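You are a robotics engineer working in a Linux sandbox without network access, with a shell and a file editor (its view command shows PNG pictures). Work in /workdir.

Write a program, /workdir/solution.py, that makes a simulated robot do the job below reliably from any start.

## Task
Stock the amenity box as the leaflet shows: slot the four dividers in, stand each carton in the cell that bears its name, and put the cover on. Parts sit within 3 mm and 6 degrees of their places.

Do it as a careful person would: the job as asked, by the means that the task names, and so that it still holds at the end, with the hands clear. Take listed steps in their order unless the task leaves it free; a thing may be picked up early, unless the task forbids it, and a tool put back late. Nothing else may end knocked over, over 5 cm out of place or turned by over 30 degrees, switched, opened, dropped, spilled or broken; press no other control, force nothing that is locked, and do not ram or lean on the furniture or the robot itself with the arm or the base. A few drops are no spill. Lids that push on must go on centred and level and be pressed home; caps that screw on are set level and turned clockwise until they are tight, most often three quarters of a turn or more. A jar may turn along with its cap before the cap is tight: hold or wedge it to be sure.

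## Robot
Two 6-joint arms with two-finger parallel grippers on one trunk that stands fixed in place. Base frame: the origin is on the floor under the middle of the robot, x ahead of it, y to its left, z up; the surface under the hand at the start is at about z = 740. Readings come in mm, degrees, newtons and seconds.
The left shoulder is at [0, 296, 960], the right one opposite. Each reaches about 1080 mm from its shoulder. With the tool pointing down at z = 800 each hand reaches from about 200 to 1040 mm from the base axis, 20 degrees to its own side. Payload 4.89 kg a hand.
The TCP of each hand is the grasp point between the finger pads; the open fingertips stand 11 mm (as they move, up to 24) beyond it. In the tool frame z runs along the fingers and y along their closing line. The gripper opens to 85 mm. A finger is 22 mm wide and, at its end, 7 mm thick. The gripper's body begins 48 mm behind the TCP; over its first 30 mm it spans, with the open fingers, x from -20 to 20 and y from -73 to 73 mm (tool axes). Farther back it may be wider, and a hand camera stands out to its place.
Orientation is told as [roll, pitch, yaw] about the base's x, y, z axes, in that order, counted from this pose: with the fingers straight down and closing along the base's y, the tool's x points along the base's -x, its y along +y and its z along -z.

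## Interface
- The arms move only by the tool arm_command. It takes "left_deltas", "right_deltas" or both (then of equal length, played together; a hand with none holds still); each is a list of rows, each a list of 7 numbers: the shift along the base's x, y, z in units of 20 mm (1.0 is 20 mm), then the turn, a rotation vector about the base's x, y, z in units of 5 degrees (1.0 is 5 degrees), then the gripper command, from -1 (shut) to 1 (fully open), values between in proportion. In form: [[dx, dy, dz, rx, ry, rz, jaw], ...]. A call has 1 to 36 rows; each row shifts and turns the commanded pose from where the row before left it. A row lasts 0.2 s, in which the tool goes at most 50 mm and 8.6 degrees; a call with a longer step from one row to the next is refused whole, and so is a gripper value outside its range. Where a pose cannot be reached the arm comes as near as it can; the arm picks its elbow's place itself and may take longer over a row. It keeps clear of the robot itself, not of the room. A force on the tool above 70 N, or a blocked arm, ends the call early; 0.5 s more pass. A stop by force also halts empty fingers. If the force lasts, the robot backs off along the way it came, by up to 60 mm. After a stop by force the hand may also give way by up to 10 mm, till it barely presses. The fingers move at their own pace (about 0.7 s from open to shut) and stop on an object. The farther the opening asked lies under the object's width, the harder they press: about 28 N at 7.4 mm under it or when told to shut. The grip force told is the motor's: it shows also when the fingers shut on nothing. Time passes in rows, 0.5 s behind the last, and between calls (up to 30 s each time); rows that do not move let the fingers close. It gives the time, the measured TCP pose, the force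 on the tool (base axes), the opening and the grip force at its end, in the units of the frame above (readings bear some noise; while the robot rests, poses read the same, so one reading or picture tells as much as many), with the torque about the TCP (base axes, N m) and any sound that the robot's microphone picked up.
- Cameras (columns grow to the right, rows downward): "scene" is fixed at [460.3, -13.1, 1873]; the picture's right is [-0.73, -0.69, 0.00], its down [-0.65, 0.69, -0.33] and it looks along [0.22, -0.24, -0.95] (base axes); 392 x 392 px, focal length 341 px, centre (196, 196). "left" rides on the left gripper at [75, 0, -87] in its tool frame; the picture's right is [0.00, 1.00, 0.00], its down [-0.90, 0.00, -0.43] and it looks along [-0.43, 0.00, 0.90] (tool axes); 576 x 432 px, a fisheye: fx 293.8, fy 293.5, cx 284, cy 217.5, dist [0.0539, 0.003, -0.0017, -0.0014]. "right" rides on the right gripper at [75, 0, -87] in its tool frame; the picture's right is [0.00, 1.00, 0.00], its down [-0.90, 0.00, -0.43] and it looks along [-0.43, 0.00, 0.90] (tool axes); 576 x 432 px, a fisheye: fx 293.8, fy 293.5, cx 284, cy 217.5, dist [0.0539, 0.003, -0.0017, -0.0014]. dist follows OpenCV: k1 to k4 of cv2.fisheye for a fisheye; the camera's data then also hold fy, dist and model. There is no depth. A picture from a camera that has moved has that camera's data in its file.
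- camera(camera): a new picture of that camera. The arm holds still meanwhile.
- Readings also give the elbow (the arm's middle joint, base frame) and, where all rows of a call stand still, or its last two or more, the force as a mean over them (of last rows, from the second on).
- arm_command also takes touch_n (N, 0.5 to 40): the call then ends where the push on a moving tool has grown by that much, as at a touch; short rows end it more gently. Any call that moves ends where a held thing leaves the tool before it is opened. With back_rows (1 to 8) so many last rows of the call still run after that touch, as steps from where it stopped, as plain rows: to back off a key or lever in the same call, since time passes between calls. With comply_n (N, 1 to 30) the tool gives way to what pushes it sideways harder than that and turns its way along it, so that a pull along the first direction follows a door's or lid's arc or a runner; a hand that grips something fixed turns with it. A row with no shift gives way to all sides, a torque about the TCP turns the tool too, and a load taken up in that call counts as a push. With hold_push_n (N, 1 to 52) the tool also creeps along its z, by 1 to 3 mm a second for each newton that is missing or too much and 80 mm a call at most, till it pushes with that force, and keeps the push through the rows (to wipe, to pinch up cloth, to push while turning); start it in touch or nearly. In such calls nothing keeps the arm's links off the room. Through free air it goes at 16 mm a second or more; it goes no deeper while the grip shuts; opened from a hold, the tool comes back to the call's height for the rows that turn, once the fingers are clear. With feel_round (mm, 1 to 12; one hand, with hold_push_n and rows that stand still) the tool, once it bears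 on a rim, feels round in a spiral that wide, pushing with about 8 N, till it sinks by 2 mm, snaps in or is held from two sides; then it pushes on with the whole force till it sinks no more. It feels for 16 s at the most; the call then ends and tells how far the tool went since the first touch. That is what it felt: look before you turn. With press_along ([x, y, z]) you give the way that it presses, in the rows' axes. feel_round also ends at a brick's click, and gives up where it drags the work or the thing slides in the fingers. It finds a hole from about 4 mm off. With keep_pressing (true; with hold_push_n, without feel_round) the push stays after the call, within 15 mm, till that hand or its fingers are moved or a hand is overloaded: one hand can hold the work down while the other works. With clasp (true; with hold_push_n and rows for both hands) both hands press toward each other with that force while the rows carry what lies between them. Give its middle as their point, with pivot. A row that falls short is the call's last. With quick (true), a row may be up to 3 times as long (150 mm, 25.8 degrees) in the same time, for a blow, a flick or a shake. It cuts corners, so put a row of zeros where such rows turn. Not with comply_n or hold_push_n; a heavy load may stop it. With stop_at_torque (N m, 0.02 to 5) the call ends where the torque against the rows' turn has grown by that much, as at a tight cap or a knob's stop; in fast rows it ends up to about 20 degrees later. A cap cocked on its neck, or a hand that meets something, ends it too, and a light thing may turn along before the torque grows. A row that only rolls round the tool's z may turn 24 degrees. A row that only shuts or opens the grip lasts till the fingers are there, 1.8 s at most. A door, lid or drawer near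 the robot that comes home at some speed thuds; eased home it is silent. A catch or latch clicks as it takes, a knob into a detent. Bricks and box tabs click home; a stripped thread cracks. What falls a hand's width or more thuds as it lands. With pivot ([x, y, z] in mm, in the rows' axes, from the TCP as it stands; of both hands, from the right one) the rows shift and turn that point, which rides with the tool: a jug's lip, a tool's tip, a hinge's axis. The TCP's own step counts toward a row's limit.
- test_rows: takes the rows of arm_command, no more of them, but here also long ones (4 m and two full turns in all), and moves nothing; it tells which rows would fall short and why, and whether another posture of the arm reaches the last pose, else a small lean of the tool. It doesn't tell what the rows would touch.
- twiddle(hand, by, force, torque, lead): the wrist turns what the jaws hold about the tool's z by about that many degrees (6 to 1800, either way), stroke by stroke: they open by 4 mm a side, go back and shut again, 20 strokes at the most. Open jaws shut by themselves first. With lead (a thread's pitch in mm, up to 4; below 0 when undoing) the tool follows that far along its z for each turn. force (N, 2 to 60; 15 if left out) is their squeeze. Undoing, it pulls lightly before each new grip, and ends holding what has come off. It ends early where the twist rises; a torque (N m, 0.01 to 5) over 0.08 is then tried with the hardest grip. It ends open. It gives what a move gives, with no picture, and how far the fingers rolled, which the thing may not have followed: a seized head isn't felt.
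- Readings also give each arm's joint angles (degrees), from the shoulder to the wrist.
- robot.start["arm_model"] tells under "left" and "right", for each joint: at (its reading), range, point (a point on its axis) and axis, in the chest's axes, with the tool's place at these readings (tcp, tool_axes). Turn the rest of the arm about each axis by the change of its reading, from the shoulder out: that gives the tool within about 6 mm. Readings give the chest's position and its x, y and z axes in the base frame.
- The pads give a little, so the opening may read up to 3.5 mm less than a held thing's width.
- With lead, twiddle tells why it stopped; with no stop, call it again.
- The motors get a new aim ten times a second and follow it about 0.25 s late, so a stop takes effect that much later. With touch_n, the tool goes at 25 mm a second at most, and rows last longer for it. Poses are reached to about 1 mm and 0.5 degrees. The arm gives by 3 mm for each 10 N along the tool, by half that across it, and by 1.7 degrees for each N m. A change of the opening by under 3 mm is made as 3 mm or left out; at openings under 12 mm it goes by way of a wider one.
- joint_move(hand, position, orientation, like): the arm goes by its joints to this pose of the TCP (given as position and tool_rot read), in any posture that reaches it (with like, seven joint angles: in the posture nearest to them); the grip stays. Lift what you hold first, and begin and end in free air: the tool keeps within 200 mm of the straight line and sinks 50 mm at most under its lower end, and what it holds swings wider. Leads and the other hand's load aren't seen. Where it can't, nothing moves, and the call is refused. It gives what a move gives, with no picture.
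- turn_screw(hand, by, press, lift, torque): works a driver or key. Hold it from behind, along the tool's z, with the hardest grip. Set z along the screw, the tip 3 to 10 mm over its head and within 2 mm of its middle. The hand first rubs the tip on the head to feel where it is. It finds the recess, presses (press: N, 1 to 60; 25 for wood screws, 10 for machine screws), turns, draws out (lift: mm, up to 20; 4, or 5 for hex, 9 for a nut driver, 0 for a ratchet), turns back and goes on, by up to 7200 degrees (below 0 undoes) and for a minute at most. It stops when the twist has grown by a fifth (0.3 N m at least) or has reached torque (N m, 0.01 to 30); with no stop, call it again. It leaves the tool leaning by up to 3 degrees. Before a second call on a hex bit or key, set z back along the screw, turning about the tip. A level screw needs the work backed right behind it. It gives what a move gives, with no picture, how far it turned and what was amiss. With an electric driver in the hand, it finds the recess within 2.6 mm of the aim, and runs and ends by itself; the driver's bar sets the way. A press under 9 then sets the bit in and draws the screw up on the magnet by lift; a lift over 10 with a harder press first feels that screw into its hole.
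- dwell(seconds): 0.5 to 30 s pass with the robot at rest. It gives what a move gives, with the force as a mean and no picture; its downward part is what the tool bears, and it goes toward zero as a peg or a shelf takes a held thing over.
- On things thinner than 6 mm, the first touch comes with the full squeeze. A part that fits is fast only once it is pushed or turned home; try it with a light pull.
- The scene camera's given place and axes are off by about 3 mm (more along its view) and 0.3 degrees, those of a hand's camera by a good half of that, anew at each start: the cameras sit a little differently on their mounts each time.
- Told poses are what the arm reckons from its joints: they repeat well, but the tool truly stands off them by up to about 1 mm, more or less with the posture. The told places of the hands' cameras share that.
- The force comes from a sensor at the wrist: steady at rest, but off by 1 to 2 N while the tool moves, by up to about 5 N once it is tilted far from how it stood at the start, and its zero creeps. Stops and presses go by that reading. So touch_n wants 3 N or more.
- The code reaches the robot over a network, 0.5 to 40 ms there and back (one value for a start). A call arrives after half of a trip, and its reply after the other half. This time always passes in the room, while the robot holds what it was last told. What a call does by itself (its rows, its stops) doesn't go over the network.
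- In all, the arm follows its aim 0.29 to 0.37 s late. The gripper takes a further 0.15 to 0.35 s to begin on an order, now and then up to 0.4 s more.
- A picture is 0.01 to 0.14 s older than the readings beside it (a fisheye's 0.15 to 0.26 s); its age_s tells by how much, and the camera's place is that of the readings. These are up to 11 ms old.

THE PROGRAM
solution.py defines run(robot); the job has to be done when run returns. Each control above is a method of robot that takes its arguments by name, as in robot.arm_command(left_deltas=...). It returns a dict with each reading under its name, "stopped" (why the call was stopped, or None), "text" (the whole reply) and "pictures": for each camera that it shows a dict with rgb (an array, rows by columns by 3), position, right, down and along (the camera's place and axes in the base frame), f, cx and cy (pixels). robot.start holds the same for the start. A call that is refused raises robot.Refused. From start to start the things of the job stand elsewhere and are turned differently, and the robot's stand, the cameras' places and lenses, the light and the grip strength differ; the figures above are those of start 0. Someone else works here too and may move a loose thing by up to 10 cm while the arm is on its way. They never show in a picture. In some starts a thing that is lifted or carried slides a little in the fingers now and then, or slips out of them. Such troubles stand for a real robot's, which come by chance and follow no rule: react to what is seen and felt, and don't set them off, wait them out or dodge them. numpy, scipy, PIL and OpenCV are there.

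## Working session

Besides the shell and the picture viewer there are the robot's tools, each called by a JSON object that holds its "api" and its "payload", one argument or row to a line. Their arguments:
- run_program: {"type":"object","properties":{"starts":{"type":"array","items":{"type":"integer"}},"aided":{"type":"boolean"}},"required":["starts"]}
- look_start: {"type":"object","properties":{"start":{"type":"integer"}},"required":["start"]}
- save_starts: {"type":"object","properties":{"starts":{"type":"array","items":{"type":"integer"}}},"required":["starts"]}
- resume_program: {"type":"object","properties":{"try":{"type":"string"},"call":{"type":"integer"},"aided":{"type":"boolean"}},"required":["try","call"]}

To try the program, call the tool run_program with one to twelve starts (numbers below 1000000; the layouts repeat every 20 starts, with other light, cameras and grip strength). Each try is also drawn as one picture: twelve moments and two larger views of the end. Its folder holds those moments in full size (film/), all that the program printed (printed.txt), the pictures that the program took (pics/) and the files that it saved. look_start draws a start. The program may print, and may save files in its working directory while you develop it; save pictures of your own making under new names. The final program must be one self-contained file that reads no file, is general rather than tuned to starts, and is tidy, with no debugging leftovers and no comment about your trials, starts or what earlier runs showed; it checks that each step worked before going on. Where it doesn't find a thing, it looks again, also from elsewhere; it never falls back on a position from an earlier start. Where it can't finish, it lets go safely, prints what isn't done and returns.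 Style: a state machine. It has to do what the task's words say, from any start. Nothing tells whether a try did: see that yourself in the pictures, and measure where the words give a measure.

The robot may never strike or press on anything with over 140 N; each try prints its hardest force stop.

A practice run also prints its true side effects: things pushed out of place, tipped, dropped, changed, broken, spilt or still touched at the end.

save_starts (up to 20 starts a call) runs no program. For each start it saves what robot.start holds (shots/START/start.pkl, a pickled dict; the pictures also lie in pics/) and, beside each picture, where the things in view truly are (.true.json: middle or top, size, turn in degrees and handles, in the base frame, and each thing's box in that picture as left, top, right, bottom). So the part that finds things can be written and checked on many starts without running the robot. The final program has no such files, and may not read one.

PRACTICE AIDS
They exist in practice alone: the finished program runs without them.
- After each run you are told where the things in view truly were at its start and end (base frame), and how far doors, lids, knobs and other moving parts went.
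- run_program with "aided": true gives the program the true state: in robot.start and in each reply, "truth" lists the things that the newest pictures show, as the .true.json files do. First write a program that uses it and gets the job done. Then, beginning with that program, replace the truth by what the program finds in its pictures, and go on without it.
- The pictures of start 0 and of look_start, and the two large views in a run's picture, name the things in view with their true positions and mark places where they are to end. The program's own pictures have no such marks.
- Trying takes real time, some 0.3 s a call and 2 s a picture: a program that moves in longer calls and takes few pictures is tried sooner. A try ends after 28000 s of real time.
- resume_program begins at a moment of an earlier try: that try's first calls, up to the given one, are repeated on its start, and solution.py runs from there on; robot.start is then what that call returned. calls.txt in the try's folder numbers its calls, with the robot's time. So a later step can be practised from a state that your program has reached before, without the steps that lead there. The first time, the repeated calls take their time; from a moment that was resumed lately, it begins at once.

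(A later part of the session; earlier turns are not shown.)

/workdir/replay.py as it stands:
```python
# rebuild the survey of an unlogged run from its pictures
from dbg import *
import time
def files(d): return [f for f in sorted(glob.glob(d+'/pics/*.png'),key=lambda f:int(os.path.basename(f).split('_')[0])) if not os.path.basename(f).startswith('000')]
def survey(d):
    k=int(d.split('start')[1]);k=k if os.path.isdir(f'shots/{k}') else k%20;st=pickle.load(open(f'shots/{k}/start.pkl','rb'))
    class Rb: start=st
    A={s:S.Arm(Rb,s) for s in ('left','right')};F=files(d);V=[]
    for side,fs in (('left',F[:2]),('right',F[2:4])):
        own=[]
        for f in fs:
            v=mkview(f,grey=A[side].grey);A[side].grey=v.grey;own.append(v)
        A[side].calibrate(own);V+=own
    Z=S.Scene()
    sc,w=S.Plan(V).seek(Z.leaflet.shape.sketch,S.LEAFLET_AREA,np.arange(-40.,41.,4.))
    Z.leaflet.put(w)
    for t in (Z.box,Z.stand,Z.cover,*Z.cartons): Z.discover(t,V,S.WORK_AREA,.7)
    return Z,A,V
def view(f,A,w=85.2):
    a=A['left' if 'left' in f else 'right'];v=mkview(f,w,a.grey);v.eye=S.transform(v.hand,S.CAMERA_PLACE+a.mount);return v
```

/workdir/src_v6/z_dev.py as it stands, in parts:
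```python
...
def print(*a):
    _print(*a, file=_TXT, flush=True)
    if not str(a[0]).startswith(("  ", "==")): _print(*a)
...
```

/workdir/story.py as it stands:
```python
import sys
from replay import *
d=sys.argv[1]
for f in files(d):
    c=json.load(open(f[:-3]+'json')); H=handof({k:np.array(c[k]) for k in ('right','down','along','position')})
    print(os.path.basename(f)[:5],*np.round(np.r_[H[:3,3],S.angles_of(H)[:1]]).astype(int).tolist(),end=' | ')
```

```bash
cd /workdir; python verify.py 043 2>&1 | tail -12; python story.py runs/043_start228
```

```text
043_start221 cartons off 1.0 1.4 1.0 1.6 0.3 0.3 0.3 1.5 1.8 | worst 1.8 mm 0.4 deg, least support 0.83
043_start222 cartons off 0.2 0.5 1.8 1.1 0.8 1.0 0.8 0.7 0.8 | worst 1.8 mm 0.4 deg, least support 0.77
043_start223 cartons off 0.4 1.2 0.9 1.1 0.8 1.5 0.9 0.8 1.0 | worst 1.5 mm 0.3 deg, least support 0.80
043_start224 cartons off 1.5 1.1 1.5 0.5 0.2 0.8 1.3 0.3 0.8 | worst 1.5 mm 0.3 deg, least support 0.80
043_start225 cartons off 1.5 1.4 0.9 1.3 0.6 1.3 1.3 1.1 0.4 | worst 1.5 mm 0.6 deg, least support 0.77
043_start226 cartons off 0.8 1.2 1.3 1.2 0.8 0.7 1.1 0.7 0.8 | worst 1.3 mm 0.5 deg, least support 0.87
043_start227 cartons off 0.8 0.9 1.0 1.0 0.7 1.2 0.6 1.4 1.0 | worst 1.4 mm 0.5 deg, least support 0.76
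043_start228 cartons off 0.7 1.1 1.3 1.4 0.4 0.8 2.1 0.4 0.8 | worst 2.1 mm 0.5 deg, least support 0.74
043_start229 cartons off 1.2 0.7 0.7 1.0 0.3 0.6 1.7 0.4 0.8 | worst 1.7 mm 0.4 deg, least support 0.77
043_start230 cartons off 1.5 0.7 1.1 0.9 0.3 1.1 1.1 0.9 0.9 | worst 1.5 mm 0.3 deg, least support 0.74
004_l 450 250 1081 0 | 006_l 679 200 1100 0 | 010_r 450 -350 1081 0 | 013_r 700 -350 1090 0 | 017_l 559 419 1040 0 | 020_l 559 40 1060 0 | 024_r 560 -139 1060 0 | 026_r 421 -560 1020 0 | 029_r 721 -539 1030 0 | 033_l 673 267 826 -2 | 036_l 673 267 799 -2 | 044_l 694 -154 836 82 | 057_l 679 -130 817 82 | 060_l 674 310 826 -2 | 062_l 675 310 799 -2 | 070_l 695 -155 836 82 | 085_l 716 -137 817 83 | 088_l 739 181 827 -2 | 090_l 739 181 799 -2 | 097_l 666 -116 836 -8 | 109_l 693 -150 817 -8 | 111_l 742 223 826 -2 | 114_l 741 223 799 -2 | 121_l 681 -4 836 -8 | 137_l 717 21 816 -8 | 140_r 556 -398 833 -34 | 143_r 558 -397 806 -34 | 149_r 652 -180 838 -98 | 156_r 652 -178 836 -98 | 159_r 554 -287 832 75 | 161_r 554 -287 806 76 | 167_r 689 -184 837 82 | 174_r 688 -185 835 82 | 176_r 462 -284 833 79 | 179_r 464 -284 806 79 | 185_r 724 -189 838 82 | 192_r 725 -191 835 82 | 194_r 678 -534 833 23 | 196_r 679 -533 806 23 | 203_r 668 -59 838 82 | 208_r 667 -59 836 82 | 211_r 705 -396 833 -2 | 213_r 707 -393 806 -2 | 219_r 704 -64 838 82 | 227_r 704 -64 835 82 | 229_r 794 -309 833 -13 | 231_r 795 -308 806 -13 | 238_r 740 -69 838 82 | 245_r 742 -70 835 82 | 248_r 442 -450 833 -81 | 250_r 445 -449 806 -81 | 256_r 684 61 837 -98 | 262_r 684 63 836 -98 | 264_r 650 -309 833 74 | 266_r 652 -309 805 74 | 272_r 721 56 838 82 | 279_r 722 56 835 83 | 281_r 552 -474 833 -31 | 283_r 555 -474 806 -31 | 290_r 757 52 838 82 | 297_r 758 50 835 82 | 299_r 758 50 835 82 | 302_r 651 -177 836 -97 | 304_r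 688 -183 836 82 | 306_r 688 -185 841 82 | 308_r 689 -184 814 82 | 314_r 688 -183 842 82 | 321_r 689 -183 840 82 | 323_r 650 -178 834 -98 | 325_r 726 -190 834 82 | 327_r 668 -59 835 82 | 329_r 705 -64 834 82 | 331_r 742 -70 835 82 | 334_r 684 63 835 -98 | 337_l 683 60 840 81 | 339_l 683 61 814 81 | 345_l 685 59 841 81 | 351_l 684 59 839 82 | 354_r 653 -178 834 -97 | 356_r 690 -184 840 83 | 358_r 727 -191 835 83 | 360_r 669 -60 836 82 | 362_r 706 -64 836 82 | 364_r 743 -71 836 82 | 366_r 722 55 836 82 | 368_r 759 49 836 82 | 371_r 514 -26 861 -4 | 373_r 514 -25 834 -5 | 379_r 739 -69 863 -8 | 391_r 704 -63 857 -8 | 
```

View /workdir/v/m.png

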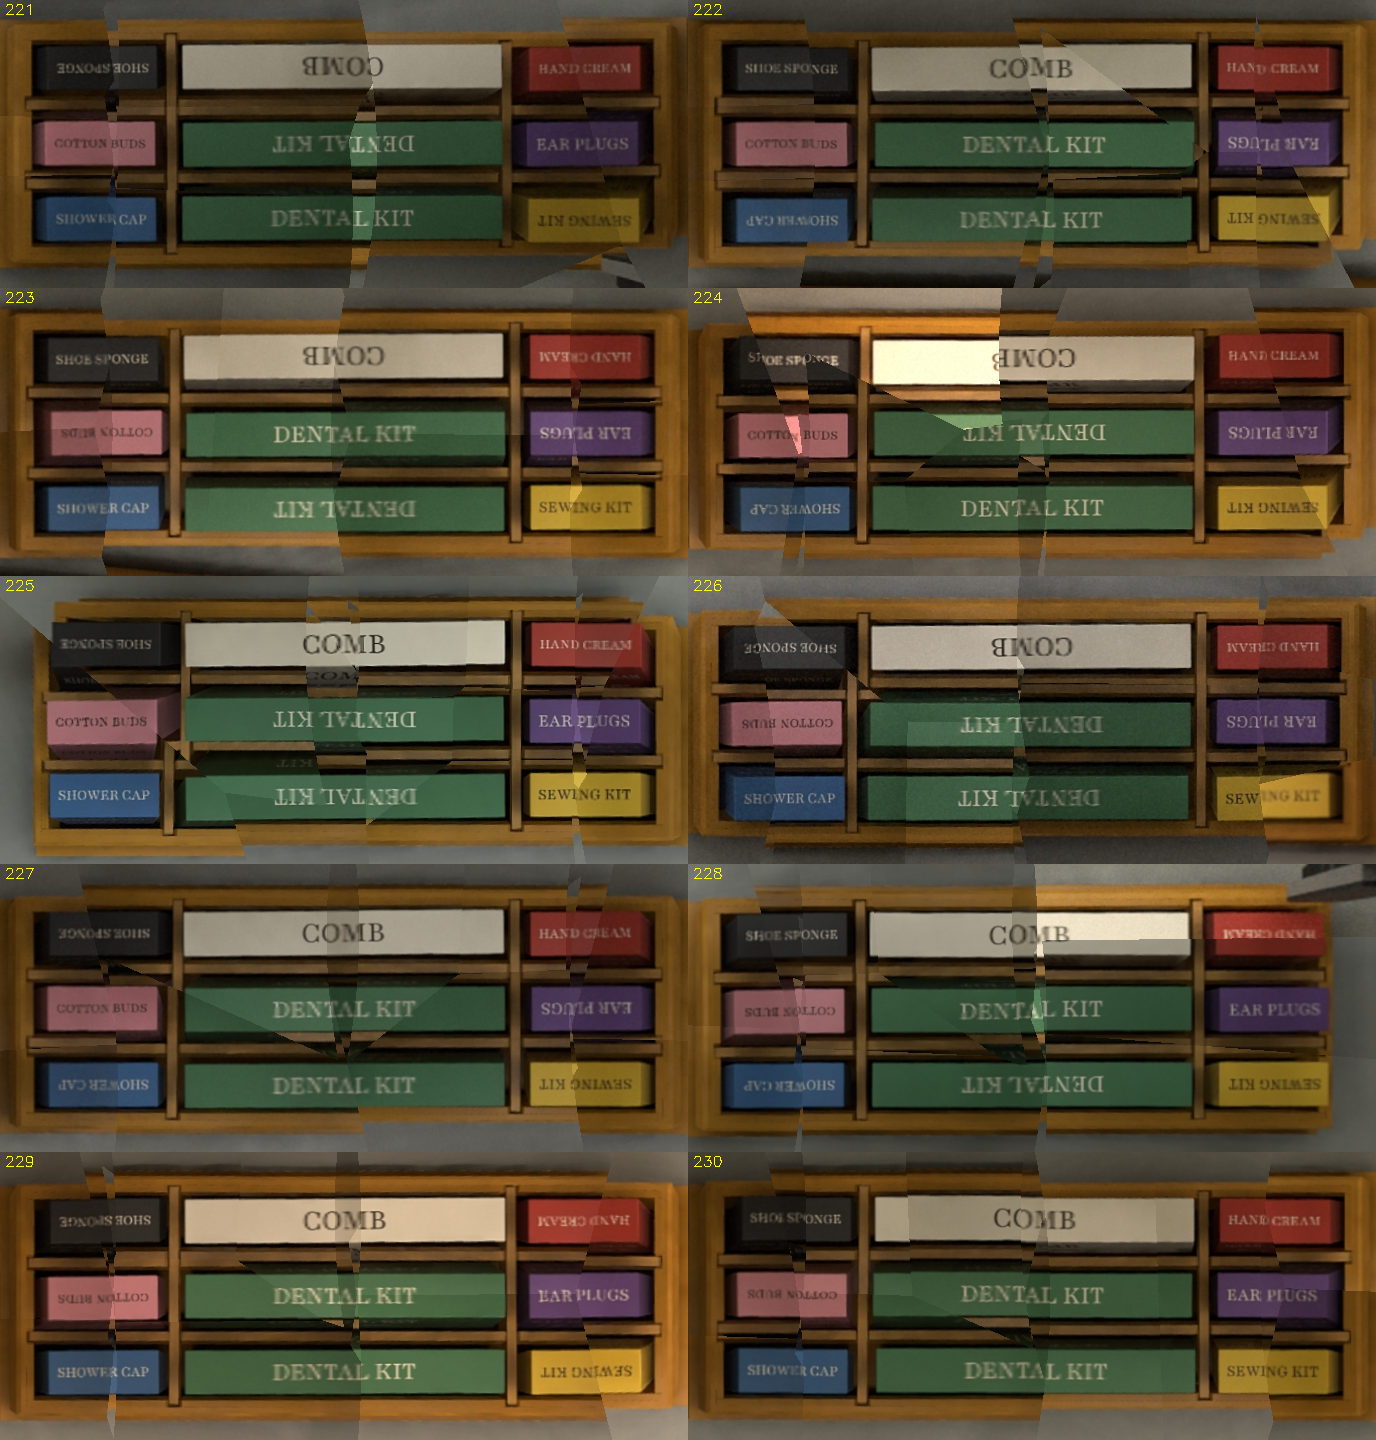

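```bash
cd /workdir && cmp solution.py runs/043_start230/solution.py && cmp solution.py runs/042_start211/solution.py && cmp solution.py runs/041_start202/solution.py && echo same_file; grep -n '^import\|^from' solution.py; grep -n -i 'open(\|pickle\|truth\|debug\|trial\|harness\|sleep\|todo' solution.py; grep -n 'print(' solution.py; python - <<'E'
import ast,re
s=open('/workdir/solution.py').read();t=ast.parse(s)
names={n.name for n in ast.walk(t) if isinstance(n,(ast.FunctionDef,ast.ClassDef))}|{x.id for n in t.body if isinstance(n,ast.Assign) for x in n.targets if isinstance(x,ast.Name)}
print('unused:',[n for n in names if len(re.findall(r'\b'+n+r'\b',s))<2 and not n.startswith(('on_','__'))])
E
python verify.py 038 039_start203 039_start204 039_start208 039_start209; cat runs/04[123]*/printed.txt | grep -c slipped; grep -l slipped runs/04[123]*/printed.txt
```

```text
same_file
7:import collections
8:import copy
9:import enum
10:import itertools
12:import cv2
13:import numpy as np
14:from scipy.spatial.transform import Rotation
1482:                print(f"The robot refused a call: {refusal}")
1486:        print("Not done: " + ", ".join(missing) if missing else "The box is stocked and covered.")
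1592:        print(f"Searching for the {thing.name}.")
1839:        print(f"The {part.name} has slipped out of the fingers.")
unused: []
038_start200 cartons off 0.7 0.2 1.1 1.0 0.4 0.5 1.8 1.3 1.2 | worst 1.8 mm 0.7 deg, least support 0.76
039_start203 cartons off 1.7 0.7 1.0 0.7 0.4 0.7 0.3 0.8 0.6 | worst 1.7 mm 0.7 deg, least support 0.85
039_start204 cartons off 1.3 0.9 1.4 1.1 0.2 1.0 0.5 1.0 1.8 | worst 1.8 mm 0.8 deg, least support 0.81
039_start208 cartons off 0.4 0.7 0.5 0.7 0.4 0.6 1.3 1.1 1.2 | worst 1.3 mm 0.6 deg, least support 0.72
039_start209 cartons off 1.2 0.7 0.5 0.9 1.3 1.0 0.8 1.1 0.2 | worst 1.3 mm 0.5 deg, least support 0.79
5
runs/042_start213/printed.txt
runs/042_start215/printed.txt
runs/042_start219/printed.txt
runs/043_start227/printed.txt
```

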